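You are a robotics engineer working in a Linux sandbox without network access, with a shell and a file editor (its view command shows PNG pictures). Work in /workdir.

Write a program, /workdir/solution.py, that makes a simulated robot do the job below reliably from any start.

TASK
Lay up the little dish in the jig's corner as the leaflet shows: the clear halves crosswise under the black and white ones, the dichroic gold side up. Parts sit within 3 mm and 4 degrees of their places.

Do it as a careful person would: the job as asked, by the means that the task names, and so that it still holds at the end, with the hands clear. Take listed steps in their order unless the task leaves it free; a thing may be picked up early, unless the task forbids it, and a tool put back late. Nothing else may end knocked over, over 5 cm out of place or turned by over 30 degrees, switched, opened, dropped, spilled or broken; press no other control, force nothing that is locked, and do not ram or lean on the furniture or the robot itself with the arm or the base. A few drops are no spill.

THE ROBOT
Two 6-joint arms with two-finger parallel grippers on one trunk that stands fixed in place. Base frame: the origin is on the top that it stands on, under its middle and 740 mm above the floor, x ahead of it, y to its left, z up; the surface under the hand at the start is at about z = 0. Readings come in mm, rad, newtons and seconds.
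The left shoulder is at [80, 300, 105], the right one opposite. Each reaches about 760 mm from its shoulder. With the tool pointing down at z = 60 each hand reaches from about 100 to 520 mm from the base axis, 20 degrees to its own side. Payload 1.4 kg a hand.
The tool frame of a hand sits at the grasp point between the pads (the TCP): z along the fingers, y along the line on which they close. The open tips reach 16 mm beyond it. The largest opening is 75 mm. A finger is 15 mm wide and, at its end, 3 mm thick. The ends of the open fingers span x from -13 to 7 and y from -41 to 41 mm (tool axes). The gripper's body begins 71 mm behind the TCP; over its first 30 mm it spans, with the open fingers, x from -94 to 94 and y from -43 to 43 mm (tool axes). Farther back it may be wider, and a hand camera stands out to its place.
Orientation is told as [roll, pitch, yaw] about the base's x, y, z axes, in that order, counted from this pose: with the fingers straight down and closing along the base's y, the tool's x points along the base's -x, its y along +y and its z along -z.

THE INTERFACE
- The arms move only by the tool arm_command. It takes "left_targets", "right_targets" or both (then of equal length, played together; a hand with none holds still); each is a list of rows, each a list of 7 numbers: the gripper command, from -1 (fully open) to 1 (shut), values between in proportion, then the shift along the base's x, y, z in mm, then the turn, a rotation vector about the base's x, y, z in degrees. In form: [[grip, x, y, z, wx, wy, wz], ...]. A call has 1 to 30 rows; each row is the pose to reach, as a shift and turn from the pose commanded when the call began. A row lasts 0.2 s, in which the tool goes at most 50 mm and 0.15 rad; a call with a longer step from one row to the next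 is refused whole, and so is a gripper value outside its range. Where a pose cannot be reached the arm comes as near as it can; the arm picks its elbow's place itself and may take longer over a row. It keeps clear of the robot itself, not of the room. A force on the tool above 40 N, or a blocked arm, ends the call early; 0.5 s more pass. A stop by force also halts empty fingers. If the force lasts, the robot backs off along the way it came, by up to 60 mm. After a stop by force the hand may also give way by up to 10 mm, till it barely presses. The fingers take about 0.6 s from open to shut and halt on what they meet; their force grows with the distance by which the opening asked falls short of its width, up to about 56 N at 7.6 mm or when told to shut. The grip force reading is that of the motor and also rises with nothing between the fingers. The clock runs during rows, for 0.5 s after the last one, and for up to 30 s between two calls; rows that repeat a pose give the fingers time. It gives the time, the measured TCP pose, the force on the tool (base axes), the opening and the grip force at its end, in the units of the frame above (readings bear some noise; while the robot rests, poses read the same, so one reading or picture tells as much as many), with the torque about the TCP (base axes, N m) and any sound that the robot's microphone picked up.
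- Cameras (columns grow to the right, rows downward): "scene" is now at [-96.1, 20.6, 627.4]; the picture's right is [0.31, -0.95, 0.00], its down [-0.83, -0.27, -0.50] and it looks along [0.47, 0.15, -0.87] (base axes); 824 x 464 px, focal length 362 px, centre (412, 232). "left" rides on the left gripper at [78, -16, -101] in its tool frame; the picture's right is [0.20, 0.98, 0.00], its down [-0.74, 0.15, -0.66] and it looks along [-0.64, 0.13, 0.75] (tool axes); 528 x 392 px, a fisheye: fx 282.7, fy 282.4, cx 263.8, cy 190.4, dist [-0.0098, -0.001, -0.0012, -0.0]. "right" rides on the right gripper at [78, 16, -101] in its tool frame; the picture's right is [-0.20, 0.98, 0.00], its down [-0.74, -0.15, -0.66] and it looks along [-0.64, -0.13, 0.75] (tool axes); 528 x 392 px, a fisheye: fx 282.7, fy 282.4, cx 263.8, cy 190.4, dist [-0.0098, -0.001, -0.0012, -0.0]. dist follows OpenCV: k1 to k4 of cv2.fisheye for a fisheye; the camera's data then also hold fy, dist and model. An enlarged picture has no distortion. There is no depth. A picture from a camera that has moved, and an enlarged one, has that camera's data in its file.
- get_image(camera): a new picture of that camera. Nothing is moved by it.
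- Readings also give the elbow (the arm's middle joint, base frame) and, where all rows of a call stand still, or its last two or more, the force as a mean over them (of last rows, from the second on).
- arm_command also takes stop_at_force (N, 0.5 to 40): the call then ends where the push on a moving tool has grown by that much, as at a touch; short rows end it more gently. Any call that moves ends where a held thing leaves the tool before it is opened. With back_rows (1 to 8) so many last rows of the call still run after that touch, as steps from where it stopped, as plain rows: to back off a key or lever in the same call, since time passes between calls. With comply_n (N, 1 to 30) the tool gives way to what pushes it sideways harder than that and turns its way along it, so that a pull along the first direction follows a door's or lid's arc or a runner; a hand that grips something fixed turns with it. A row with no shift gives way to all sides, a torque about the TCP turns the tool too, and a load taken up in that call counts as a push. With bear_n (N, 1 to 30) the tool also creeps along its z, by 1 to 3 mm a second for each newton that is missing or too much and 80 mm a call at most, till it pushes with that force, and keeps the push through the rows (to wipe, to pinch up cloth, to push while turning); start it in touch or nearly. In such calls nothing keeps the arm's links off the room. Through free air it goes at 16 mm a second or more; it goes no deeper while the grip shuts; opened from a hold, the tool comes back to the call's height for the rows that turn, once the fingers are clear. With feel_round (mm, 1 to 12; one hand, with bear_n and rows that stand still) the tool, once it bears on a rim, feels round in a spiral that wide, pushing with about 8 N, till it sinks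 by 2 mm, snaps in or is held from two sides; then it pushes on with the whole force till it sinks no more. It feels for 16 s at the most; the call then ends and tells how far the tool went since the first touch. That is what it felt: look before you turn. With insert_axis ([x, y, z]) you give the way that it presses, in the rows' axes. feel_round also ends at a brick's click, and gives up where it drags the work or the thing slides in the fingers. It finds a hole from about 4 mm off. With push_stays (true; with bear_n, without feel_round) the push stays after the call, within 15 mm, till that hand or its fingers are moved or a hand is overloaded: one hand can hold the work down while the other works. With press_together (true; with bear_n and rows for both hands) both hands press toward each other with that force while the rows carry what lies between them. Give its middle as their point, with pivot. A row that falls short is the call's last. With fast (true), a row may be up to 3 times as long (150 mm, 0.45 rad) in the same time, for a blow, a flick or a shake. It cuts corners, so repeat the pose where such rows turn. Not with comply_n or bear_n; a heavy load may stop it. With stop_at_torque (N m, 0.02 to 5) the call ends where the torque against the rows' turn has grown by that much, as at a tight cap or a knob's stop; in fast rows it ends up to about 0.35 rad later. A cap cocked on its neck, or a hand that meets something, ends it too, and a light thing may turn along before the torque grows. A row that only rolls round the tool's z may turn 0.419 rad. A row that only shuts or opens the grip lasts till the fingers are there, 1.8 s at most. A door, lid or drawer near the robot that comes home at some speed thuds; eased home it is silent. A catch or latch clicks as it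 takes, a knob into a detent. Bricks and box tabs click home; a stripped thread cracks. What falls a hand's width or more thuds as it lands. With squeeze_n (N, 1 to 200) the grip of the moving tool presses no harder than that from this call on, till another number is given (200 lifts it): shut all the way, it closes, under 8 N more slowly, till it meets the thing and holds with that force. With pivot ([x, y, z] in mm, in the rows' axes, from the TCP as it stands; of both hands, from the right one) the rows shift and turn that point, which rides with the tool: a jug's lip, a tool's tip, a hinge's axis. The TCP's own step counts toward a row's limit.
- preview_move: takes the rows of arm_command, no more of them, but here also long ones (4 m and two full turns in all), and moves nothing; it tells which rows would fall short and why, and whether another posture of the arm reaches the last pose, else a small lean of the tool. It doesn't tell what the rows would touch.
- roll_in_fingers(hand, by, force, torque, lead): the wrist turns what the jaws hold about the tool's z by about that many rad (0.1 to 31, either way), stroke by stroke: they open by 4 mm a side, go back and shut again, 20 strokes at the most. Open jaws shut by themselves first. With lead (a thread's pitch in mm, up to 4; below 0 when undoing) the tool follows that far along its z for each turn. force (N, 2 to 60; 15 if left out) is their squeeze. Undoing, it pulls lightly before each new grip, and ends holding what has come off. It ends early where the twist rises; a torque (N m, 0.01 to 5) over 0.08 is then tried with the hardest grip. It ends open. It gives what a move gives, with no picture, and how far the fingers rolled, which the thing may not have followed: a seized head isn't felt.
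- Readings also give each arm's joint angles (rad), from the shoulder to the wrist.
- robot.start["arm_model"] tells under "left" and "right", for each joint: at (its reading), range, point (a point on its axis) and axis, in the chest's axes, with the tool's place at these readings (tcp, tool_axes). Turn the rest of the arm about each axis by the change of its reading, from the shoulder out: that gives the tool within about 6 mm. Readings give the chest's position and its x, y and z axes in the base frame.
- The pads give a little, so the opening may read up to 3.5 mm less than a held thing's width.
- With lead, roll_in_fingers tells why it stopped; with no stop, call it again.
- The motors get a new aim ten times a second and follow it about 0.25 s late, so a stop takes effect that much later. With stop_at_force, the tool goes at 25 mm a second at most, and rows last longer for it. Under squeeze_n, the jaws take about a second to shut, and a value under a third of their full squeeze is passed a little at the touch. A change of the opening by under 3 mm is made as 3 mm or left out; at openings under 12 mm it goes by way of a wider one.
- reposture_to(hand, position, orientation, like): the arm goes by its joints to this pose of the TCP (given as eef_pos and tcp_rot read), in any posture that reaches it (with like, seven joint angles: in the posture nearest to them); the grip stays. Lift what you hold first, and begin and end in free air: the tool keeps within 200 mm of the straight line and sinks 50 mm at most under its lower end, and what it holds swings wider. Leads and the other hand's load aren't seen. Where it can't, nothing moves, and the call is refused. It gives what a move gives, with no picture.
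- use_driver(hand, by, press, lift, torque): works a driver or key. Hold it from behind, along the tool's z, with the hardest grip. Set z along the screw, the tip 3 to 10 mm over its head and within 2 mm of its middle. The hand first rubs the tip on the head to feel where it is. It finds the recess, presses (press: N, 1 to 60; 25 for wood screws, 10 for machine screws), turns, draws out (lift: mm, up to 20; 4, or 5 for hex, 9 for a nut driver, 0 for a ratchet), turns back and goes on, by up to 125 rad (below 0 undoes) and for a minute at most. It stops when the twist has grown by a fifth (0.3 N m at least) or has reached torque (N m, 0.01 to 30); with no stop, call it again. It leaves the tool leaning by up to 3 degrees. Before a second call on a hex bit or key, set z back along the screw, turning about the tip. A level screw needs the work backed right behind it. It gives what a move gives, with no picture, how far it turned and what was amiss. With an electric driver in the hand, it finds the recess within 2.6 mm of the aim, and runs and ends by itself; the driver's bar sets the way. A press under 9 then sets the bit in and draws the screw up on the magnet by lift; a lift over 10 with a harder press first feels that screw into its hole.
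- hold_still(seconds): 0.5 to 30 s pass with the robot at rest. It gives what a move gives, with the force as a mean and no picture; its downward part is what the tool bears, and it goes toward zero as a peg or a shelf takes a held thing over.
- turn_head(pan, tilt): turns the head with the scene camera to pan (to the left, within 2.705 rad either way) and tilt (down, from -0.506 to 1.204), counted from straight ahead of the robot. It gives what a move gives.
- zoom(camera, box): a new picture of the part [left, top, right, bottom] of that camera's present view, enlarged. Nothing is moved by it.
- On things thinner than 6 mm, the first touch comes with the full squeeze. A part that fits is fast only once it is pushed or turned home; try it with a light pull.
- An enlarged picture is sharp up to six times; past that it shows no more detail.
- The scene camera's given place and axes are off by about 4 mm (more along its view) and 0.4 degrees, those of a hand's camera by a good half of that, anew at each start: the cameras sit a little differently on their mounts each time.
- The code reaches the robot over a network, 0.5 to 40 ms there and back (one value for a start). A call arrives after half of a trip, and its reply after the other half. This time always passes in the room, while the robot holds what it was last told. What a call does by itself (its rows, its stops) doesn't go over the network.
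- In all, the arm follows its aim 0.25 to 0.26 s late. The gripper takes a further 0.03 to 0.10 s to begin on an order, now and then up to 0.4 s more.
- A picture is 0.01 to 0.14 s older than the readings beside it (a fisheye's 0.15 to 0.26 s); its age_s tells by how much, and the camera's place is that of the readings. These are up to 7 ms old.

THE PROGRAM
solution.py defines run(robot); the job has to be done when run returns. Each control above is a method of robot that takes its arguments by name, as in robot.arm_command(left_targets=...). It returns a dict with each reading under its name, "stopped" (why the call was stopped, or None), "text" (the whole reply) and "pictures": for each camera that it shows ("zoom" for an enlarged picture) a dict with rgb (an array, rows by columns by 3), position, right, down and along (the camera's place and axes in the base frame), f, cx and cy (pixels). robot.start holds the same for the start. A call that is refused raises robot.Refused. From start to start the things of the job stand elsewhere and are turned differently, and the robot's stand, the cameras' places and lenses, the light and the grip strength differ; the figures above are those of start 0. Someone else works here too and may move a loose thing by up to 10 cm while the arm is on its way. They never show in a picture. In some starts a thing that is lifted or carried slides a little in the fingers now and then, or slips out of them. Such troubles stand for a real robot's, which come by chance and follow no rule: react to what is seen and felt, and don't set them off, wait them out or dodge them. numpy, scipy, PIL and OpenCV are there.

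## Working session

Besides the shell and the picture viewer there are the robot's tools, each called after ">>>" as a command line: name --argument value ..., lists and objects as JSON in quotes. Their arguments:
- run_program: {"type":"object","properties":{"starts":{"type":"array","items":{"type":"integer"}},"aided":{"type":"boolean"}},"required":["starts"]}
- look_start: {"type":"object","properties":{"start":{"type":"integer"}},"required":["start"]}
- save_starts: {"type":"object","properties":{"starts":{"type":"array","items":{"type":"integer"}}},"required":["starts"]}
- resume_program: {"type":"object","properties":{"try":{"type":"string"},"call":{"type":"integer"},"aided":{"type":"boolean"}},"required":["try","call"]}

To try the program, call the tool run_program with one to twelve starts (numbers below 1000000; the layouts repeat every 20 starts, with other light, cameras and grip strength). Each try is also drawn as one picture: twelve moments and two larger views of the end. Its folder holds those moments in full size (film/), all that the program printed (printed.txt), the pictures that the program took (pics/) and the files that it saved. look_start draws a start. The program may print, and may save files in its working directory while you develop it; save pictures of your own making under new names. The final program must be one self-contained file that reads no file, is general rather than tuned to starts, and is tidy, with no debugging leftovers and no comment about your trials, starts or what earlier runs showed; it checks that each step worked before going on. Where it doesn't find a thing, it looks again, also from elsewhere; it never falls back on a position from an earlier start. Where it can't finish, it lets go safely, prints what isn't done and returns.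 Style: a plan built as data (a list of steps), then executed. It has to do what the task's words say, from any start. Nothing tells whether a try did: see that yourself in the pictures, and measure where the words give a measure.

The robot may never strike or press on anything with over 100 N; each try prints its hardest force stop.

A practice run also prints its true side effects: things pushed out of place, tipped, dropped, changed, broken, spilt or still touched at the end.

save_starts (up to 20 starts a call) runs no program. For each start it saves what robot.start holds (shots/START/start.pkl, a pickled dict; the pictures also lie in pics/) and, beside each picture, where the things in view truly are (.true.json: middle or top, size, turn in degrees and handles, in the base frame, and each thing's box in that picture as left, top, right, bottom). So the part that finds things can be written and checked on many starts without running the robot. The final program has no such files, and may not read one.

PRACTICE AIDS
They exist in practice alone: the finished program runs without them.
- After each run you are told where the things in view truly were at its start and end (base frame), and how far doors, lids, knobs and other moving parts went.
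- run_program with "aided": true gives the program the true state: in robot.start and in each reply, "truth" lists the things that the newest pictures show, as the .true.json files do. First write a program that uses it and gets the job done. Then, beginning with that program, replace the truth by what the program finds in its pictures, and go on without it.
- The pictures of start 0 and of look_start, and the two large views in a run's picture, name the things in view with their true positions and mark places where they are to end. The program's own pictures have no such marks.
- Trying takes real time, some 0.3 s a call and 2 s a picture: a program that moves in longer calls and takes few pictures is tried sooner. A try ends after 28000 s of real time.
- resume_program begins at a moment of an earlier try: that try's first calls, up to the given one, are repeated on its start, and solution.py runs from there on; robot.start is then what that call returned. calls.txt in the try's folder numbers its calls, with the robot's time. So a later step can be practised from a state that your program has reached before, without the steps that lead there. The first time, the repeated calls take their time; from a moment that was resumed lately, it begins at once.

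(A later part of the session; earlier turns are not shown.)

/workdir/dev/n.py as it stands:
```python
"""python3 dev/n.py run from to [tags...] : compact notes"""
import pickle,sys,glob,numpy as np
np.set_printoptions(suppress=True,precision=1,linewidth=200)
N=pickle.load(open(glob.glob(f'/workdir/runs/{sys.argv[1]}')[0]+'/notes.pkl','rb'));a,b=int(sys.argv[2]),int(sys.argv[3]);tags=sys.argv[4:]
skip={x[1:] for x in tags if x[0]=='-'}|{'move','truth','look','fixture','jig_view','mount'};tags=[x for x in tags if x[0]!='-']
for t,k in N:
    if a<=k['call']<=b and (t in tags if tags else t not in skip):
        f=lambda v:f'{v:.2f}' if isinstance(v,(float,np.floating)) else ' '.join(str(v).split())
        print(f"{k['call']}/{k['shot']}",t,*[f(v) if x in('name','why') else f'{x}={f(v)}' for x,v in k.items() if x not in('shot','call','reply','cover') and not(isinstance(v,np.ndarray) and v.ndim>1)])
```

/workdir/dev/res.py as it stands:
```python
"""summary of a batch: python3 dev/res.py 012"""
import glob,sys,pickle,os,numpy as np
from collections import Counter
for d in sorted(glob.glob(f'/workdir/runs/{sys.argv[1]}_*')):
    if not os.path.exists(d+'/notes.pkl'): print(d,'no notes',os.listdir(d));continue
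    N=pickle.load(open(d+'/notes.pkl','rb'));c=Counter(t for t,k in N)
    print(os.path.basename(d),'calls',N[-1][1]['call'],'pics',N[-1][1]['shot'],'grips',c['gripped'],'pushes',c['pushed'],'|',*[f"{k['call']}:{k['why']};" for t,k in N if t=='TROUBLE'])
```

```bash
cd /workdir && python3 dev/res.py 017; cut -c1-200 runs/017_start37/notes.txt | grep -v steer | tail -70
```

```text
017_start37 calls 195 pics 134 grips 1 pushes 2 | 75:the clear half isn't where it was; 95:the clear half isn't where it was; 126:there is no way to take the clear half; 133:there is no way to take the clear half; 140:there is no way to take the clear half; 147:there is no way to take the clear half; 154:there is no way to take the clear half; 161:there is no way to take the clear half; 168:there is no way to take the clear half; 175:there is no way to take the clear half; 182:there is no way to take the clear half; 189:there is no way to take the clear half;
017_start40 calls 400 pics 133 grips 10 pushes 8 | 175:the white half has moved;
017_start46 calls 437 pics 140 grips 11 pushes 10 |
017_start47 calls 705 pics 244 grips 13 pushes 16 | 86:the clear half has moved; 104:the clear half has moved; 118:the clear half has moved; 134:the clear half has moved; 457:the broad bar slipped out of the fingers; 550:the oblong slipped out of the fingers;
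136 fixture name=rest at=[ 240.9 -146.6] yaw=81.84 x=[-0.4 -1.   1.8] count=353 share=0.69
137 fixture name=rest at=[364.6 425.6] yaw=106.76 x=[-3.1 -1.8 -1.2] count=181 share=0.43
138 search name=clear half radius=85 pro=0.60 contra=0.15 at=[ 672.4 -282.6   -0. ] yaw=-21.55 tilt=0.03
139 jig_view step=[-0.1  0.2  0.1 -0.  -0.  -0. ] count=339
139 confirm name=clear half pro=0.46 contra=0.00 d=[0. 0. 0. 0. 0. 0.]
139 state errors=[('cle', 0.0, 0.0, 0.0)]
140 TROUBLE why=there is no way to take the clear half
142 fixture name=jig at=[326.3 135.8] yaw=-89.63 x=[ 1.8 -0.1  0.4] count=394 share=0.72
143 fixture name=rest at=[ 240.9 -146.6] yaw=81.84 x=[-0.5 -1.   1.8] count=368 share=0.72
144 fixture name=rest at=[364.6 425.6] yaw=106.75 x=[-3.1 -1.8 -1.3] count=181 share=0.43
145 search name=clear half radius=85 pro=0.62 contra=0.20 at=[ 684.6 -378.8   -0. ] yaw=-27.26 tilt=0.02
146 jig_view step=[-0.3  0.4 -0.2 -0.  -0.  -0. ] count=332
146 confirm name=clear half pro=0.46 contra=0.00 d=[0. 0. 0. 0. 0. 0.]
146 state errors=[('cle', 0.0, 0.0, 0.0)]
147 TROUBLE why=there is no way to take the clear half
149 fixture name=jig at=[326.3 135.8] yaw=-89.62 x=[ 1.9 -0.1  0.4] count=381 share=0.70
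150 fixture name=rest at=[ 240.9 -146.6] yaw=81.84 x=[-0.8  1.   1.8] count=370 share=0.73
151 fixture name=rest at=[364.7 425.6] yaw=106.77 x=[-3.1 -1.8 -1.2] count=191 share=0.45
152 search name=clear half radius=85 pro=0.68 contra=0.06 at=[ 703.7 -388.5    0. ] yaw=-27.26 tilt=0.02
153 jig_view step=[-0.4  0.5 -0.3 -0.  -0.  -0. ] count=335
153 confirm name=clear half pro=0.46 contra=0.00 d=[0. 0. 0. 0. 0. 0.]
153 state errors=[('cle', 0.0, 0.0, 0.0)]
154 TROUBLE why=there is no way to take the clear half
156 fixture name=jig at=[326.3 135.8] yaw=-89.65 x=[ 1.9 -0.   0.4] count=383 share=0.70
157 fixture name=rest at=[ 240.9 -146.6] yaw=81.85 x=[-0.5 -1.   1.9] count=374 share=0.73
158 fixture name=rest at=[364.7 425.6] yaw=106.77 x=[-3.1 -1.8 -1.2] count=187 share=0.44
159 search name=clear half radius=85 pro=0.63 contra=0.09 at=[ 703.1 -388.2   -0. ] yaw=-27.37 tilt=0.01
160 jig_view step=[-0.3  0.5 -0.2 -0.  -0.  -0. ] count=336
160 confirm name=clear half pro=0.46 contra=0.00 d=[0. 0. 0. 0. 0. 0.]
160 state errors=[('cle', 0.0, 0.0, 0.0)]
161 TROUBLE why=there is no way to take the clear half
163 fixture name=jig at=[326.3 135.8] yaw=-89.63 x=[ 1.8 -0.1  0.4] count=392 share=0.72
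164 fixture name=rest at=[ 240.9 -146.7] yaw=81.85 x=[-0.5 -1.   1.8] count=380 share=0.75
165 fixture name=rest at=[364.6 425.6] yaw=106.77 x=[-3.1 -1.8 -1.2] count=186 share=0.44
166 search name=clear half radius=85 pro=0.65 contra=0.07 at=[ 703.7 -388.5   -0. ] yaw=-27.32 tilt=0.02
167 jig_view step=[-0.1 -0.   0.  -0.  -0.   0. ] count=338
167 confirm name=clear half pro=0.46 contra=0.00 d=[0. 0. 0. 0. 0. 0.]
167 state errors=[('cle', 0.0, 0.0, 0.0)]
168 TROUBLE why=there is no way to take the clear half
170 fixture name=jig at=[326.3 135.8] yaw=-89.62 x=[ 1.9 -0.1  0.4] count=390 share=0.72
171 fixture name=rest at=[ 240.9 -146.6] yaw=81.84 x=[-0.5 -1.   1.8] count=366 share=0.72
172 fixture name=rest at=[364.7 425.6] yaw=106.77 x=[-3.1 -1.8 -1.2] count=188 share=0.44
173 search name=clear half radius=85 pro=0.67 contra=0.17 at=[ 682.1 -386.     0. ] yaw=-16.77 tilt=0.03
174 jig_view step=[-0.1  0.2  0.1 -0.  -0.  -0. ] count=337
174 confirm name=clear half pro=0.46 contra=0.00 d=[0. 0. 0. 0. 0. 0.]
174 state errors=[('cle', 0.0, 0.0, 0.0)]
175 TROUBLE why=there is no way to take the clear half
177 fixture name=jig at=[326.3 135.8] yaw=-89.62 x=[ 1.8 -0.1  0.4] count=394 share=0.72
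178 fixture name=rest at=[ 240.9 -146.6] yaw=81.86 x=[-0.5 -1.   1.9] count=355 share=0.70
179 fixture name=rest at=[364.6 425.6] yaw=106.71 x=[-3.1 -1.7 -1.3] count=175 share=0.41
180 search name=clear half radius=85 pro=0.65 contra=0.05 at=[ 704.5 -388.9    0. ] yaw=-27.25 tilt=0.01
181 jig_view step=[-0.3  0.6 -0.2 -0.  -0.  -0. ] count=332
181 confirm name=clear half pro=0.46 contra=0.00 d=[0. 0. 0. 0. 0. 0.]
181 state errors=[('cle', 0.0, 0.0, 0.0)]
182 TROUBLE why=there is no way to take the clear half
184 fixture name=jig at=[326.3 135.8] yaw=-89.63 x=[ 1.8 -0.1  0.4] count=384 share=0.71
185 fixture name=rest at=[ 240.8 -147. ] yaw=81.86 x=[-0.9 -1.   1.9] count=385 share=0.75
186 fixture name=rest at=[364.6 425.6] yaw=106.73 x=[-3.1 -1.8 -1.3] count=175 share=0.41
187 search name=clear half radius=85 pro=0.66 contra=0.07 at=[ 703.  -388.1   -0. ] yaw=-27.32 tilt=0.01
188 jig_view step=[-0.2  0.3 -0.  -0.  -0.  -0. ] count=342
188 confirm name=clear half pro=0.46 contra=0.00 d=[0. 0. 0. 0. 0. 0.]
188 state errors=[('cle', 0.0, 0.0, 0.0)]
189 TROUBLE why=there is no way to take the clear half
191 fixture name=jig at=[326.3 135.8] yaw=-89.62 x=[ 1.8 -0.1  0.4] count=383 share=0.70
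192 fixture name=rest at=[ 240.9 -146.6] yaw=81.84 x=[-0.5 -1.   1.8] count=377 share=0.74
193 fixture name=rest at=[364.6 425.6] yaw=106.75 x=[-3.1 -1.8 -1.3] count=172 share=0.41
194 search name=clear half radius=85 pro=0.69 contra=0.15 at=[ 682.4 -384.3   -0. ] yaw=-18.71 tilt=0.01
195 jig_view step=[-0.1  0.   0.2 -0.   0.  -0. ] count=340
195 confirm name=clear half pro=0.46 contra=0.00 d=[0. 0. 0. 0. 0. 0.]
195 state errors=[('cle', 0.0, 0.0, 0.0)]
```

View /workdir/runs/017_start37/film.png

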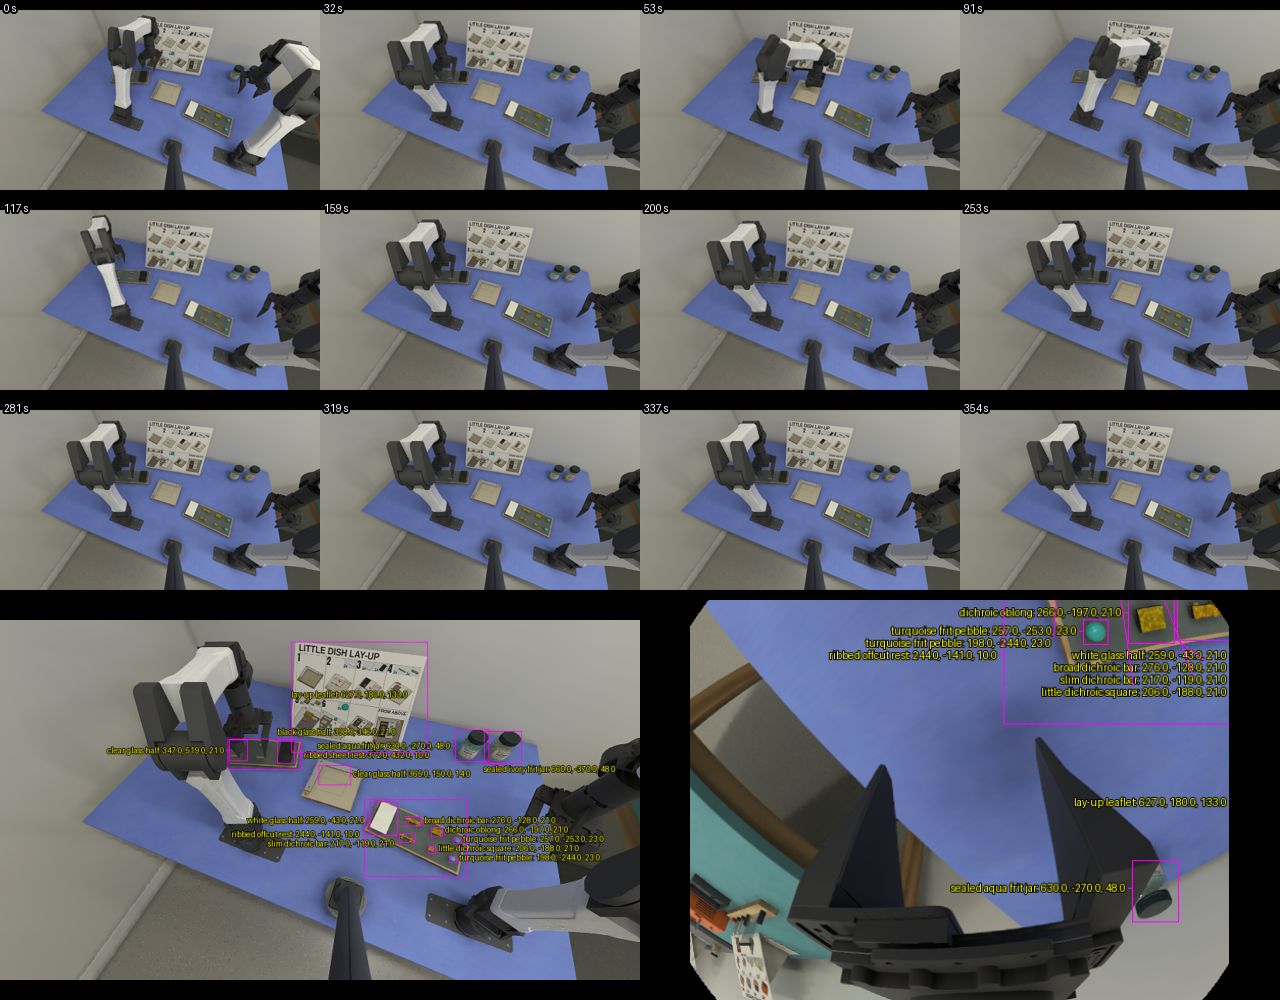

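```bash
cd /workdir && cut -c1-220 runs/017_start37/notes.txt | awk '$1<128' | grep -v steer | head -90; python3 dev/n.py 017_start37 60 100 look
```

```text
4 fixture name=jig at=[326.3 135.8] yaw=-89.62 x=[ 1.8 -0.1  0.4] count=398 share=0.73
5 fixture name=rest at=[ 240.9 -146.6] yaw=81.83 x=[-0.5 -1.   1.8] count=380 share=0.75
6 fixture name=rest at=[364.7 425.6] yaw=106.76 x=[-3.1 -1.8 -1.2] count=179 share=0.42
7 jig_view step=[-3.6  0.4  2.3 -0.  -0.1 -0. ] count=358
8 search name=black half radius=85 pro=0.43 contra=0.57 at=[347.3 474.7  19. ] yaw=16.71 tilt=0.00
8 search name=clear half radius=85 pro=0.47 contra=0.05 at=[363.8 426.   19. ] yaw=18.76 tilt=0.01
8 search name=clear half radius=85 pro=0.43 contra=0.23 at=[375.9 518.4  19. ] yaw=47.32 tilt=0.02
9 search name=black half radius=85 pro=1.00 contra=0.00 at=[387.6 339.5  19. ] yaw=16.68 tilt=0.03
9 search name=white half radius=85 pro=0.44 contra=0.56 at=[472.8 389.3   0. ] yaw=-70.65 tilt=0.01
10 search name=white half radius=85 pro=0.35 contra=0.65 at=[ 241.8 -127.    19. ] yaw=81.45 tilt=0.01
10 search name=broad bar radius=85 pro=1.00 contra=0.00 at=[ 272.  -134.3   19. ] yaw=81.38 tilt=0.01
10 search name=slim bar radius=85 pro=1.00 contra=0.00 at=[ 212.5 -125.6   19. ] yaw=82.21 tilt=0.01
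10 search name=oblong radius=85 pro=1.00 contra=0.00 at=[ 262.  -203.8   19. ] yaw=82.06 tilt=0.02
10 search name=square radius=85 pro=1.00 contra=0.00 at=[ 202.7 -195.1   19. ] yaw=-9.95 tilt=0.00
10 search name=pebble radius=85 pro=1.00 contra=0.00 at=[ 195.2 -251.2   19. ] yaw=0.00 tilt=0.00
10 search name=pebble radius=85 pro=1.00 contra=0.00 at=[ 254.9 -260.1   19. ] yaw=-0.00 tilt=0.00
11 search name=white half radius=85 pro=1.00 contra=0.00 at=[254.3 -48.6  19. ] yaw=-8.19 tilt=0.01
12 jig_view step=[-0.2  0.4 -0.1 -0.  -0.  -0. ] count=346
12 state errors=[]
12 grasp name=clear half side=left shift=0 angle=0 gap=8.00 lean=0 foot=0.00 at=[363.8 426.   19. ] to=[350.9 138.5  12. ]
15 mount side=left shift=[ 2.9  1.  -2.6] share=0.78
15 confirm name=clear half pro=0.76 contra=0.00 d=[ 0.1 -0.5  0.  -0.   0.  -1.5]
18 confirm name=clear half pro=0.72 contra=0.00 d=[0. 0. 0. 0. 0. 0.]
24 gripped name=clear half opening=49.10 off=[0.8 1.2 1.5] tips=-1.46
28 load name=clear half pro=0.37 contra=0.00 d=[-0.8  0.1 -0.  -0.   0.2  0.2]
30 load name=clear half pro=0.41 contra=0.01 d=[-0.1 -0.  -0.  -0.  -0.2  0.1]
34 released name=clear half at=[ 57.2 -35.2  15.5] tips=13.10
38 jig_view step=[-0.1  0.2 -0.  -0.  -0.  -0. ] count=333
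38 confirm name=clear half pro=1.00 contra=0.00 d=[0. 0. 0. 0. 0. 0.]
38 state errors=[('cle', 6.8, 9.8, 0.1)]
47 pushed name=clear half side=left way=9.79 tips=12.87 want=45.25 got=45.20 yielded=2.41
67 pushed name=clear half side=left way=6.75 tips=12.70 want=41.69 got=41.40 yielded=2.04
72 jig_view step=[-0.3  0.6 -0.1 -0.  -0.  -0. ] count=342
72 confirm name=clear half pro=0.46 contra=0.00 d=[0. 0. 0. 0. 0. 0.]
72 state errors=[('cle', 0.0, 0.0, 0.0)]
72 grasp name=clear half side=left shift=0 angle=0 gap=8.00 lean=0 foot=0.00 at=[375.9 518.4  19. ] to=[300.9 138.2  12. ]
75 confirm name=clear half pro=0.03 contra=0.81 d=[ 1.6 -1.5 -0.   0.  -0.  -1. ]
75 TROUBLE why=the clear half isn't where it was
79 fixture name=jig at=[326.3 135.8] yaw=-89.59 x=[ 1.8 -0.1  0.4] count=379 share=0.69
80 fixture name=rest at=[ 240.9 -146.6] yaw=81.85 x=[-0.4 -1.   1.9] count=361 share=0.71
81 fixture name=rest at=[364.7 425.6] yaw=106.77 x=[-3.1 -1.8 -1.2] count=182 share=0.43
82 search name=clear half radius=85 pro=0.37 contra=0.22 at=[376.2 523.8  19. ] yaw=47.93 tilt=0.03
83 search name=clear half radius=125 pro=0.34 contra=0.33 at=[336.5 511.1  16.9] yaw=20.66 tilt=12.13
84 search name=clear half radius=125 pro=0.56 contra=0.31 at=[439.8 497.7   9.9] yaw=-60.34 tilt=11.99
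85 search name=clear half radius=125 pro=0.00 contra=1.00 at=[496.9 566.    0. ] yaw=30.75 tilt=0.01
86 search name=clear half radius=125 pro=0.00 contra=1.00 at=[638.2 392.1   0. ] yaw=22.05 tilt=0.01
90 search name=clear half radius=105 pro=0.45 contra=0.10 at=[309.  505.1  15.4] yaw=14.20 tilt=6.52
92 jig_view step=[-0.2  0.3  0.  -0.  -0.  -0. ] count=332
92 confirm name=clear half pro=0.46 contra=0.00 d=[0. 0. 0. 0. 0. 0.]
92 state errors=[('cle', 0.0, 0.0, 0.0)]
92 grasp name=clear half side=left shift=0 angle=0 gap=8.00 lean=0 foot=0.00 at=[309.  505.1  15.4] to=[300.9 138.2  12. ]
95 confirm name=clear half pro=0.45 contra=0.43 d=[0. 0. 0. 0. 0. 0.]
95 search name=clear half radius=12 pro=0.44 contra=0.32 at=[319.4 507.5  16.5] yaw=14.80 tilt=6.58
95 TROUBLE why=the clear half isn't where it was
99 fixture name=jig at=[326.3 135.8] yaw=-89.61 x=[ 1.8 -0.1  0.4] count=398 share=0.73
100 fixture name=rest at=[ 240.9 -146.6] yaw=81.86 x=[-0.5 -1.   1.9] count=355 share=0.70
101 fixture name=rest at=[364.7 425.6] yaw=106.77 x=[-3.1 -1.8 -1.2] count=187 share=0.44
102 search name=clear half radius=85 pro=0.38 contra=0.31 at=[321.4 507.7  16.6] yaw=13.53 tilt=6.23
103 search name=clear half radius=125 pro=0.40 contra=0.26 at=[339.9 509.1  17.2] yaw=16.08 tilt=12.06
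104 search name=clear half radius=125 pro=0.36 contra=0.28 at=[342.3 509.6  18. ] yaw=16.48 tilt=11.70
105 search name=clear half radius=125 pro=0.00 contra=1.00 at=[143.6 382.9   0. ] yaw=62.13 tilt=0.00
106 search name=clear half radius=125 pro=0.00 contra=1.00 at=[307.3 640.4  -0. ] yaw=42.74 tilt=0.00
109 search name=clear half radius=105 pro=0.48 contra=0.28 at=[337.5 514.8  16.9] yaw=16.41 tilt=11.91
111 search name=clear half radius=125 pro=0.00 contra=1.00 at=[486.1 558.    0. ] yaw=35.78 tilt=0.00
112 search name=clear half radius=125 pro=0.00 contra=1.00 at=[463.6 599.1   0. ] yaw=30.71 tilt=0.00
113 search name=clear half radius=125 pro=0.19 contra=0.23 at=[429.8 330.8  22. ] yaw=7.44 tilt=0.01
114 search name=clear half radius=125 pro=0.00 contra=1.00 at=[ 96.2 326.5   0. ] yaw=34.51 tilt=0.00
115 search name=clear half radius=125 pro=0.00 contra=1.00 at=[558.  220.7   0. ] yaw=-82.45 tilt=0.00
117 search name=clear half radius=125 pro=0.37 contra=0.63 at=[212.8 152.7   0. ] yaw=90.53 tilt=0.00
118 search name=clear half radius=125 pro=0.00 contra=1.00 at=[606.8  42.5  -0. ] yaw=5.05 tilt=0.01
119 search name=clear half radius=125 pro=0.16 contra=0.01 at=[245.5 -47.9  22. ] yaw=-8.53 tilt=0.00
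120 search name=clear half radius=125 pro=0.17 contra=0.00 at=[245.5 -48.5  22. ] yaw=-8.11 tilt=0.00
121 search name=clear half radius=125 pro=0.00 contra=1.00 at=[614.1 -10.9  -0. ] yaw=-0.56 tilt=0.01
122 search name=clear half radius=125 pro=0.02 contra=0.54 at=[ 227.9 -252.4   28. ] yaw=-9.01 tilt=0.00
123 search name=clear half radius=125 pro=0.00 contra=1.00 at=[ 106.6 -351.7    0. ] yaw=-19.44 tilt=0.00
124 search name=clear half radius=125 pro=0.53 contra=0.22 at=[ 649.3 -273.6    0. ] yaw=-20.73 tilt=0.01
125 jig_view step=[-0.2  0.4 -0.  -0.  -0.  -0. ] count=332
125 confirm name=clear half pro=0.46 contra=0.00 d=[0. 0. 0. 0. 0. 0.]
125 state errors=[('cle', 0.0, 0.0, 0.0)]
126 TROUBLE why=there is no way to take the clear half
61/24 look side=left jig step=[ 0.1 0.1 -0.5 0. -0. 0. ] sd=[0.2 0.1 0.4 0.2 0.2 0.1] count=157 share=0.82 opening=13.40
66/25 look side=left jig step=[ 0.3 0.5 0.2 0.1 -0. 0.1] sd=[0.2 0.1 0.4 0.2 0.2 0.1] count=152 share=0.80 opening=13.40
75/27 look side=left rest step=[ 0.2 -13.4 0.4 -1.4 -1. -0.5] sd=[1.1 0.8 0.5 0.5 0.7 0.3] count=186 share=0.84 opening=75.00
90/37 look side=left rest step=[-1.1 1.1 -0.4 -0.2 -0.5 0.2] sd=[2.9 1.2 1.2 0.8 1.4 0.5] count=168 share=0.90 opening=75.00
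95/39 look side=left rest step=[ 2.5 -0.9 2.4 0.1 0.9 0.2] sd=[0.2 0.6 1.1 0.2 0.4 0.1] count=272 share=0.96 opening=75.00
```

```bash
cd /workdir && cat dev/v2.py; ls runs/017_start37/pics | head -50; python3 dev/v2.py 017_start37 6 27 31 37
```

```text
"""shows shots: python3 dev/v2.py run shot..."""
exec(open('/workdir/dev/data.py').read())
show([label(picture(sys.argv[1],int(s))['rgb'].astype(float),s) for s in sys.argv[2:]],3)
000_left.json
000_left.png
000_right.json
000_right.png
000_scene.json
000_scene.png
004_scene.json
004_scene.png
005_zoom.json
005_zoom.png
006_zoom.json
006_zoom.png
007_zoom.json
007_zoom.png
008_zoom.json
008_zoom.png
010_zoom.json
010_zoom.png
011_zoom.json
011_zoom.png
013_zoom.json
013_zoom.png
015_zoom.json
015_zoom.png
017_zoom.json
017_zoom.png
021_left.json
021_left.png
024_left.json
024_left.png
026_left.json
026_left.png
029_left.json
029_left.png
037_left.json
037_left.png
039_left.json
039_left.png
042_left.json
042_left.png
049_zoom.json
049_zoom.png
053_left.json
053_left.png
056_left.json
056_left.png
059_left.json
059_left.png
067_left.json
067_left.png
```

View /workdir/dev/a.png

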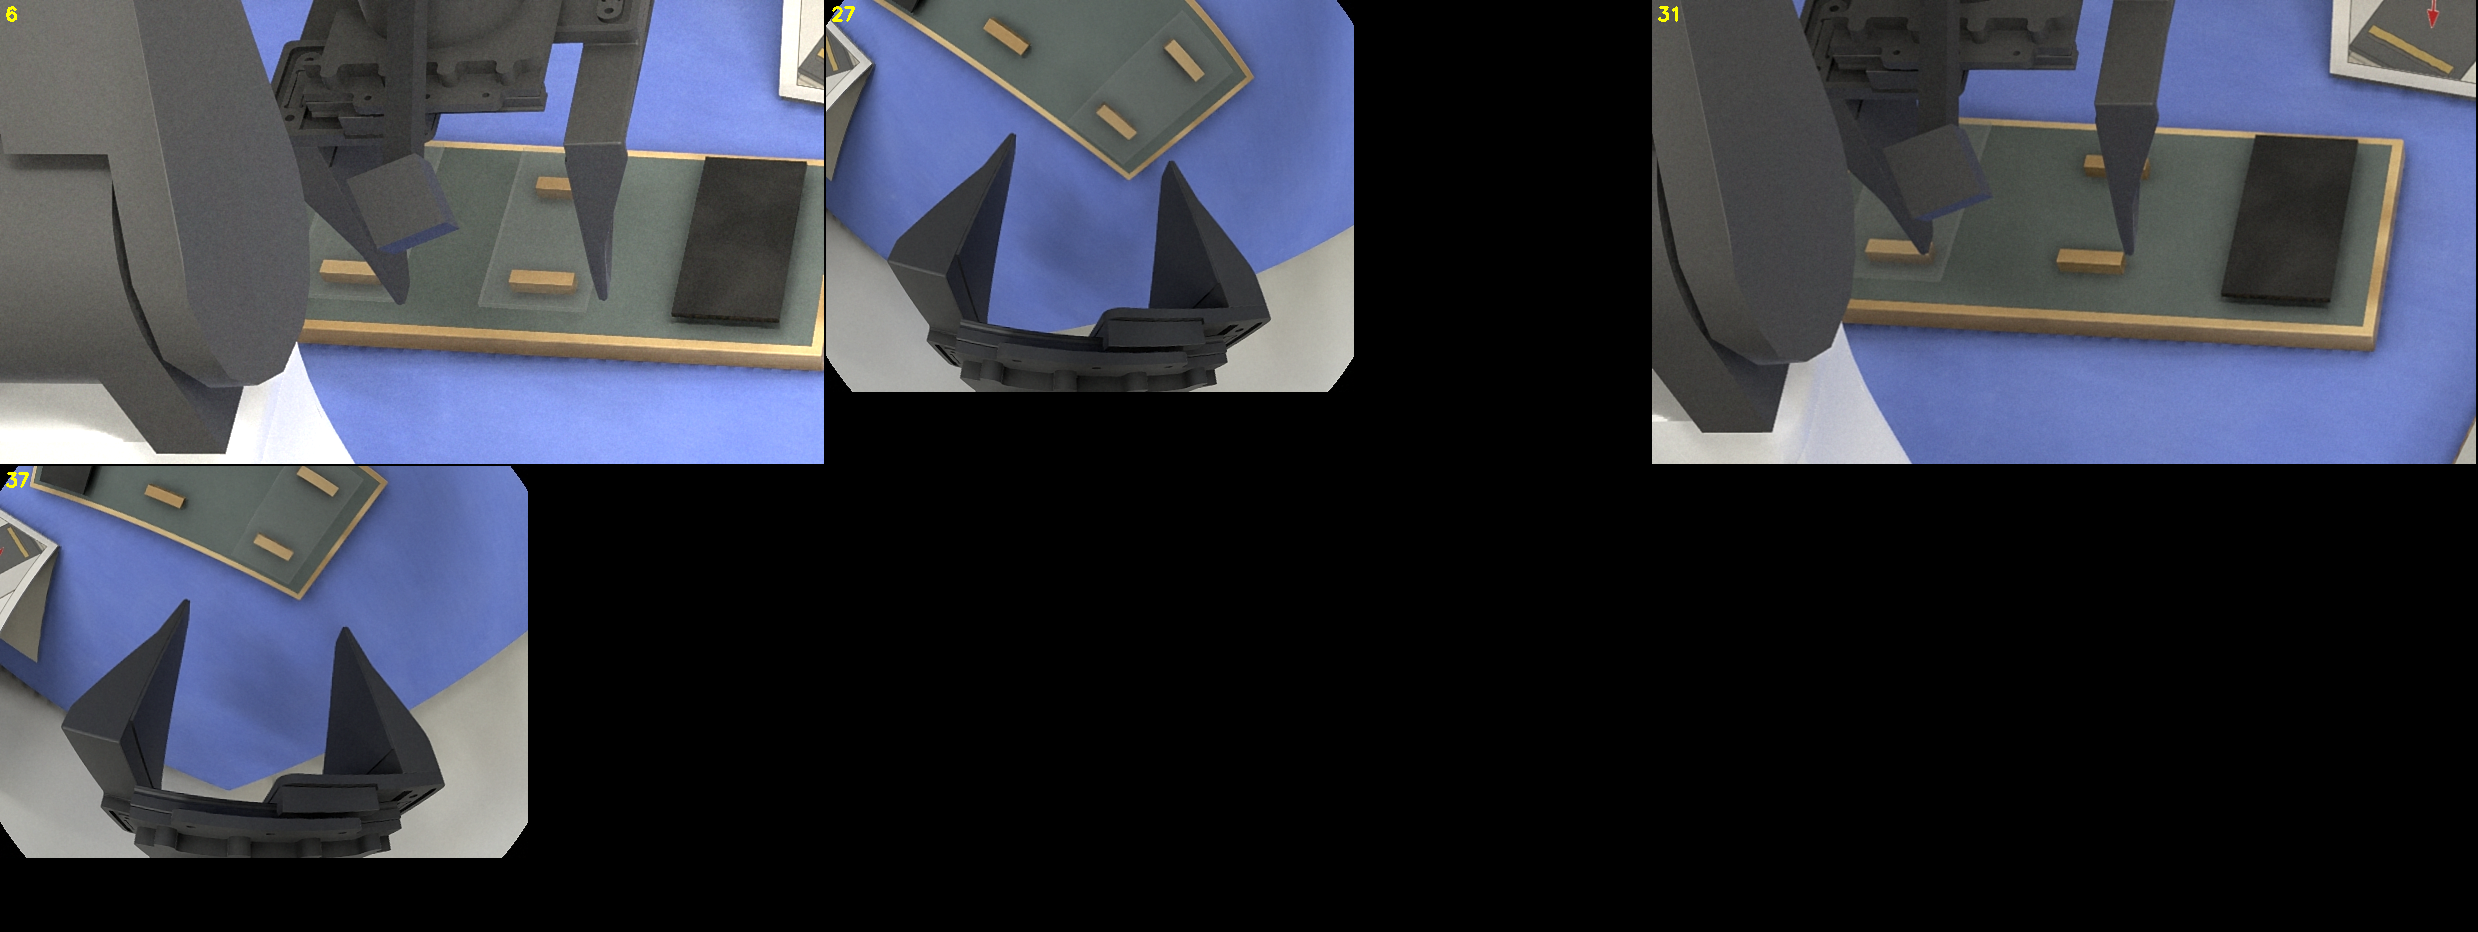

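```bash
cd /workdir && cut -c1-200 runs/017_start47/notes.txt | awk '$1<175' | grep -v -e steer -e fixture -e jig_view | head -90; cat dev/tl.py; python3 dev/tl.py 017_start47 60 175 clear
```

```text
8 search name=black half radius=85 pro=0.48 contra=0.52 at=[ 282.2 -547.7   19. ] yaw=-37.51 tilt=0.00
8 search name=square radius=85 pro=0.78 contra=0.22 at=[ 318.  -532.6   19. ] yaw=-41.35 tilt=0.00
8 search name=clear half radius=85 pro=0.18 contra=0.24 at=[ 253.8 -521.8   19. ] yaw=-44.73 tilt=0.00
8 search name=clear half radius=85 pro=0.18 contra=0.24 at=[ 253.8 -521.8   19. ] yaw=-44.73 tilt=0.00
9 search name=black half radius=85 pro=0.54 contra=0.46 at=[ 348.1 -528.5   19. ] yaw=-46.78 tilt=0.00
9 search name=white half radius=85 pro=0.92 contra=0.08 at=[ 319.  -433.9   19. ] yaw=-18.69 tilt=0.05
9 search name=square radius=85 pro=0.75 contra=0.25 at=[ 318.  -532.7   19. ] yaw=44.50 tilt=0.00
9 search name=clear half radius=85 pro=0.17 contra=0.00 at=[ 308.6 -426.2   22. ] yaw=-18.57 tilt=0.00
9 search name=clear half radius=85 pro=0.17 contra=0.00 at=[ 308.6 -426.2   22. ] yaw=-18.57 tilt=0.00
10 search name=black half radius=85 pro=0.94 contra=0.06 at=[ 137.4 -148.2   19. ] yaw=-27.32 tilt=0.02
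10 search name=clear half radius=85 pro=0.98 contra=0.01 at=[178.7 -68.8  19. ] yaw=-27.81 tilt=0.05
10 search name=clear half radius=85 pro=0.35 contra=0.15 at=[ 108.3 -106.4   22. ] yaw=62.66 tilt=0.00
11 search name=clear half radius=85 pro=0.98 contra=0.00 at=[220.   11.3  19. ] yaw=-27.54 tilt=0.07
14 mount side=right shift=[-1.8  0.2  0.2] share=0.90
14 search name=broad bar radius=85 pro=1.00 contra=0.00 at=[ 319.3 -519.3   19. ] yaw=71.09 tilt=0.00
14 search name=slim bar radius=85 pro=0.23 contra=0.00 at=[ 264.2 -500.9   19. ] yaw=67.23 tilt=0.00
14 search name=oblong radius=85 pro=1.00 contra=0.00 at=[ 296.8 -585.6   19. ] yaw=70.84 tilt=0.01
14 search name=square radius=85 pro=1.00 contra=0.00 at=[ 240.6 -566.4   19. ] yaw=-20.15 tilt=0.00
14 search name=pebble radius=85 pro=1.00 contra=0.00 at=[ 279.4 -639.8   19. ] yaw=-0.00 tilt=0.00
14 search name=pebble radius=85 pro=1.00 contra=0.00 at=[ 222.4 -620.    19. ] yaw=-0.00 tilt=0.00
17 search name=slim bar radius=85 pro=1.00 contra=0.00 at=[ 263.1 -500.2   19. ] yaw=71.02 tilt=0.00
19 state errors=[]
19 grasp name=clear half side=right shift=0 angle=0 gap=8.00 lean=0 foot=0.00 at=[178.7 -68.8  19. ] to=[ 350.5 -202.2   12. ]
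22 confirm name=clear half pro=0.73 contra=0.02 d=[ 3.6 -1.5  0.  -0.  -0.   0.2]
25 confirm name=clear half pro=0.73 contra=0.00 d=[0. 0. 0. 0. 0. 0.]
32 gripped name=clear half opening=49.20 off=[-0.9  0.  -0.6] tips=0.63
36 load name=clear half pro=0.49 contra=0.03 d=[-0.6 -0.3  0.2 -0.  -0.2 -0.1]
38 load name=clear half pro=0.41 contra=0.12 d=[-0.1  0.1 -0.  -0.  -0.  -0. ]
40 load name=clear half pro=0.42 contra=0.12 d=[-0.1  0.1 -0.  -0.   0.1 -0. ]
43 released name=clear half at=[ 56.4 -34.9  13.6] tips=13.97
47 confirm name=clear half pro=0.94 contra=0.00 d=[0. 0. 0. 0. 0. 0.]
47 state errors=[('cle', 6.0, 9.5, -0.1)]
57 pushed name=clear half side=right way=9.55 tips=12.91 want=46.11 got=46.20 yielded=3.11
71 pushed name=clear half side=right way=5.98 tips=11.85 want=37.91 got=38.10 yielded=2.60
76 confirm name=clear half pro=0.46 contra=0.00 d=[0. 0. 0. 0. 0. 0.]
76 state errors=[('cle', 0.0, 0.0, 0.0)]
76 grasp name=clear half side=right shift=0 angle=0 gap=8.00 lean=0 foot=0.00 at=[220.   11.3  19. ] to=[ 300.5 -202.4   12. ]
80 confirm name=clear half pro=0.75 contra=0.00 d=[ 3.7 -1.7  0.  -0.  -0.1  0. ]
83 confirm name=clear half pro=0.47 contra=0.28 d=[0. 0. 0. 0. 0. 0.]
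83 search name=clear half radius=12 pro=0.64 contra=0.22 at=[209.7  16.5  19. ] yaw=-28.36 tilt=0.00
86 confirm name=clear half pro=0.56 contra=0.15 d=[0. 0. 0. 0. 0. 0.]
86 search name=clear half radius=12 pro=0.58 contra=0.29 at=[207.8  18.   19. ] yaw=-27.86 tilt=0.01
86 TROUBLE why=the clear half has moved
93 search name=clear half radius=85 pro=0.97 contra=0.01 at=[220.6  12.5  19. ] yaw=-27.07 tilt=0.04
94 confirm name=clear half pro=0.46 contra=0.00 d=[0. 0. 0. 0. 0. 0.]
94 state errors=[('cle', 0.0, 0.0, 0.0)]
94 grasp name=clear half side=right shift=0 angle=0 gap=8.00 lean=0 foot=0.00 at=[220.6  12.5  19. ] to=[ 300.5 -202.4   12. ]
97 confirm name=clear half pro=0.77 contra=0.00 d=[ 2.2 -3.3  0.  -0.  -0.  -0.7]
100 confirm name=clear half pro=0.63 contra=0.12 d=[0. 0. 0. 0. 0. 0.]
102 confirm name=clear half pro=0.51 contra=0.21 d=[0. 0. 0. 0. 0. 0.]
102 search name=clear half radius=12 pro=0.55 contra=0.19 at=[209.5  16.2  19. ] yaw=-29.34 tilt=0.01
104 confirm name=clear half pro=0.62 contra=0.14 d=[-0.7  0.3  0.  -0.  -0.  -0.2]
104 search name=clear half radius=12 pro=0.65 contra=0.16 at=[207.6  17.1  19. ] yaw=-29.45 tilt=0.02
104 TROUBLE why=the clear half has moved
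111 search name=clear half radius=85 pro=0.98 contra=0.00 at=[220.6  12.4  19. ] yaw=-26.87 tilt=0.06
112 confirm name=clear half pro=0.46 contra=0.00 d=[0. 0. 0. 0. 0. 0.]
112 state errors=[('cle', 0.0, 0.0, 0.0)]
112 grasp name=clear half side=right shift=0 angle=0 gap=8.00 lean=0 foot=0.00 at=[220.6  12.4  19. ] to=[ 300.5 -202.4   12. ]
115 confirm name=clear half pro=0.76 contra=0.00 d=[ 2.9 -3.2  0.  -0.  -0.  -0.8]
118 confirm name=clear half pro=0.57 contra=0.16 d=[0. 0. 0. 0. 0. 0.]
118 search name=clear half radius=12 pro=0.82 contra=0.06 at=[209.   15.2  19. ] yaw=-28.22 tilt=0.01
118 TROUBLE why=the clear half has moved
125 search name=clear half radius=85 pro=0.98 contra=0.00 at=[220.6  12.7  19. ] yaw=-27.41 tilt=0.05
126 confirm name=clear half pro=0.46 contra=0.00 d=[0. 0. 0. 0. 0. 0.]
126 state errors=[('cle', 0.0, 0.0, 0.0)]
126 grasp name=clear half side=right shift=0 angle=0 gap=8.00 lean=0 foot=0.00 at=[220.6  12.7  19. ] to=[ 300.5 -202.4   12. ]
129 confirm name=clear half pro=0.77 contra=0.00 d=[ 3.2 -3.   0.  -0.  -0.  -0.2]
132 confirm name=clear half pro=0.46 contra=0.29 d=[0. 0. 0. 0. 0. 0.]
132 search name=clear half radius=12 pro=0.66 contra=0.16 at=[209.3  16.   19. ] yaw=-29.54 tilt=0.02
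134 confirm name=clear half pro=0.60 contra=0.18 d=[0. 0. 0. 0. 0. 0.]
134 search name=clear half radius=12 pro=0.61 contra=0.20 at=[207.9  17.   19. ] yaw=-29.66 tilt=0.05
134 TROUBLE why=the clear half has moved
141 search name=clear half radius=85 pro=0.98 contra=0.01 at=[220.7  12.5  19. ] yaw=-27.30 tilt=0.06
142 confirm name=clear half pro=0.46 contra=0.00 d=[0. 0. 0. 0. 0. 0.]
142 state errors=[('cle', 0.0, 0.0, 0.0)]
142 grasp name=clear half side=right shift=0 angle=0 gap=8.00 lean=0 foot=0.00 at=[220.7  12.5  19. ] to=[ 300.5 -202.4   12. ]
145 confirm name=clear half pro=0.76 contra=0.00 d=[ 2.9 -3.   0.  -0.  -0.   0.3]
148 confirm name=clear half pro=0.73 contra=0.00 d=[0. 0. 0. 0. 0. 0.]
157 gripped name=clear half opening=49.20 off=[ 1.   0.9 -1.1] tips=1.11
160 load name=clear half pro=0.44 contra=0.00 d=[-1.5  0.1 -0.  -0.  -1.6  0.2]
162 load name=clear half pro=0.41 contra=0.03 d=[ 1.2 -0.1 -0.1  0.   3.5  0.1]
164 load name=clear half pro=0.40 contra=0.03 d=[-0.4 -0.  -0.1  0.   1.   0. ]
166 load name=clear half pro=0.42 contra=0.00 d=[ 0.6 -0.  -0.  -0.  -0.1  0.1]
174 released name=clear half at=[ 58.  -84.   13.8] tips=14.65
"""truth timeline: prints a thing whenever it changes while not being carried"""
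import pickle,sys,numpy as np
N=pickle.load(open(f'/workdir/runs/{sys.argv[1]}/notes.pkl','rb'));a,b=int(sys.argv[2]),int(sys.argv[3]);key=sys.argv[4]
last=None;tips=None
for i,(t,k) in enumerate(N):
    if not a<=k['call']<=b: continue
    if t=='truth':
        cur=[(*[int(v) for v in x['centre']],int(x['yaw']),x['tilt']) for x in k['things'] if key in x['name']]
        lk=[kk for tt,kk in N[i:i+4] if tt=='look' and kk['call']==k['call']]
        if cur!=last: print(k['call'],k['shot'],cur,'tips',lk[-1]['tips'][:3,3].round(1) if lk else '',lk[-1]['opening'] if lk else '')
        last=cur
    elif t in('grip','down','pushed','job'): print(k['call'],t)
60 24 [(227, 8, 21, -118, 0), (365, -205, 14, -180, 0)] tips  
71 28 [(227, 8, 21, -118, 0), (365, -200, 14, 180, 0)] tips  
71 pushed
156 70 [(228, 9, 21, -117, 0), (365, -200, 14, 180, 0)] tips  
158 70 [(227, 9, 44, -117, 0), (365, -200, 14, 180, 0)] tips  
159 70 [(302, -203, 56, 0, 1), (365, -200, 14, 180, 0)] tips  
161 71 [(307, -207, 25, 0, 2), (365, -200, 14, 180, 0)] tips  
163 72 [(307, -207, 24, 0, 1), (365, -200, 14, 180, 0)] tips  
165 73 [(306, -207, 25, 0, 2), (365, -200, 14, 180, 0)] tips  
167 74 [(307, -207, 18, 0, 2), (365, -200, 14, 180, 0)] tips  
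168 74 [(306, -207, 15, 0, 2), (365, -200, 14, 180, 0)] tips  
169 74 [(307, -207, 15, 0, 2), (365, -200, 14, 180, 0)] tips  
170 74 [(307, -207, 17, 0, 2), (365, -200, 14, 180, 0)] tips  
174 76 [(307, -207, 14, 0, 0), (365, -200, 14, 180, 0)] tips  
```

```bash
cd /workdir && python3 dev/n.py 017_start47 77 150 look; cat dev/v3.py; python3 dev/n.py 017_start47 77 87 -move | cut -c1-200
```

```text
80/30 look side=right rest step=[-2.1 7. -3.1 -0.9 -0.5 -0. ] sd=[0.3 0.3 0.7 0.3 0.2 0.1] count=243 share=0.75 opening=75.00
83/31 look side=right rest step=[-1.2 -0.2 3.6 1. 2.1 0.2] sd=[0.2 0.3 0.8 0.3 0.4 0.1] count=214 share=0.88 opening=66.00
86/32 look side=right rest step=[ 0.3 -0.2 -1. -0.3 -0.3 0.1] sd=[0.3 0.2 0.8 0.3 0.4 0.1] count=183 share=0.84 opening=66.00
97/39 look side=right rest step=[-0.1 0.5 -1.3 -0.5 -2.1 -0.2] sd=[0.3 0.5 0.9 0.4 0.3 0.1] count=224 share=0.76 opening=75.00
100/40 look side=right rest step=[ 0.2 -0. 2.2 1. 2.3 0.2] sd=[0.2 0.3 0.7 0.3 0.4 0.1] count=225 share=0.92 opening=66.30
102/41 look side=right rest step=[ 0.7 -0.7 0.4 0. 0.1 -0.2] sd=[0.2 0.2 0.6 0.2 0.3 0.1] count=198 share=0.84 opening=66.30
104/42 look side=right rest step=[-0.3 0.9 0. -0.2 -0.4 -0.2] sd=[0.3 0.2 0.7 0.2 0.3 0.1] count=188 share=0.87 opening=66.30
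115/49 look side=right rest step=[ 0.3 0.4 -3.1 -0.9 -1.8 0.1] sd=[0.3 0.4 0.8 0.4 0.2 0.1] count=215 share=0.74 opening=75.00
118/50 look side=right rest step=[-0.7 -0.3 2.8 1.2 2. 0.2] sd=[0.2 0.2 0.7 0.3 0.4 0.1] count=217 share=0.91 opening=66.30
129/57 look side=right rest step=[ 0.9 0.4 -1.9 -0.9 -1.9 -0.3] sd=[0.3 0.5 1. 0.4 0.3 0.1] count=233 share=0.78 opening=75.00
132/58 look side=right rest step=[-0.8 -0.3 3.1 1.1 2.2 0.4] sd=[0.2 0.3 0.8 0.3 0.4 0.1] count=218 share=0.90 opening=67.20
134/59 look side=right rest step=[ 0.4 0.4 0.3 -0.1 -0.4 -0.2] sd=[0.3 0.2 0.8 0.3 0.4 0.1] count=170 share=0.79 opening=67.20
145/66 look side=right rest step=[ 0.8 -0. -4. -0.9 -2. -0.2] sd=[0.3 0.4 0.9 0.4 0.2 0.1] count=229 share=0.73 opening=75.00
148/67 look side=right rest step=[-0.3 0.8 0.3 0.1 0.3 0.2] sd=[0.2 0.2 0.8 0.3 0.4 0.1] count=175 share=0.73 opening=66.00
"""hand shots with the matched fixture drawn: python3 dev/v3.py run shot..."""
exec(open('/workdir/dev/data.py').read())
ims=[]
for s in map(int,sys.argv[2:]):
    v=handview(sys.argv[1],s);k=v.k;f=Fixture('jig',JIG_BOXES,k['fixture'],JIG_MARKS) if k['name']=='jig' else Fixture('rest',REST_BOXES,k['fixture'])
    im=cv2.resize(label(v.rgb,s),None,fx=1.5,fy=1.5,interpolation=cv2.INTER_CUBIC);bare=v.without(v.covered(k['cover'],5))
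    pts,px,n,st,al=f._edges(bare,inverse(f.pose)@v.pose,False);fd,ok=find_edges(blur(v.rgb[...,0]-v.rgb[...,2],.7),px,n,3,st*.1)
    for q,g,o in zip(px,fd,ok): cv2.circle(im,tuple(int(x*1.5+.75) for x in q),1,(0,255,0) if o and norm(q-g)<.8 else (255,0,0),-1)
    if len(f.marks):
        for q in v.pixels(carry(f.pose,f.marks[:,:3])): cv2.circle(im,tuple(int(x*1.5+.75) for x in q),0,(255,0,255),-1)
    for sd in(-1,1):
        for q in v.pixels(carry(k['tips'],finger(k['opening'],sd,FINGER[:1]))): cv2.circle(im,tuple(int(x*1.5+.75) for x in q),1,(0,255,255),-1)
    ims.append(im);print(s,k['step'],k['sd'],k['count'],k['share'])
show(ims,2)
80/30 confirm clear half pro=0.75 contra=0.00 d=[ 3.7 -1.7 0. -0. -0.1 0. ]
83/31 confirm clear half pro=0.47 contra=0.28 d=[0. 0. 0. 0. 0. 0.]
83/31 search clear half radius=12 pro=0.64 contra=0.22 at=[209.7 16.5 19. ] yaw=-28.36 tilt=0.00
83/31 steer k=1.00 off=[12.3 -6.2 4.6 1. 2. 1.1] strain=0.97
86/32 confirm clear half pro=0.56 contra=0.15 d=[0. 0. 0. 0. 0. 0.]
86/32 search clear half radius=12 pro=0.58 contra=0.29 at=[207.8 18. 19. ] yaw=-27.86 tilt=0.01
86/32 TROUBLE the clear half has moved
```

```bash
cd /workdir && python3 dev/v3.py 017_start47 30 31 32 67
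```

```text
30 [-2.11  6.99 -3.05 -0.89 -0.47 -0.04] [0.3  0.27 0.69 0.29 0.2  0.14] 243 0.7523219814241486
31 [-1.21 -0.16  3.64  0.95  2.06  0.23] [0.18 0.26 0.75 0.31 0.43 0.07] 214 0.8842975206611571
32 [ 0.28 -0.21 -1.   -0.35 -0.25  0.06] [0.27 0.19 0.78 0.26 0.37 0.12] 183 0.8356164383561644
67 [-0.31  0.81  0.33  0.06  0.3   0.19] [0.21 0.23 0.79 0.33 0.35 0.1 ] 175 0.7322175732217573
```

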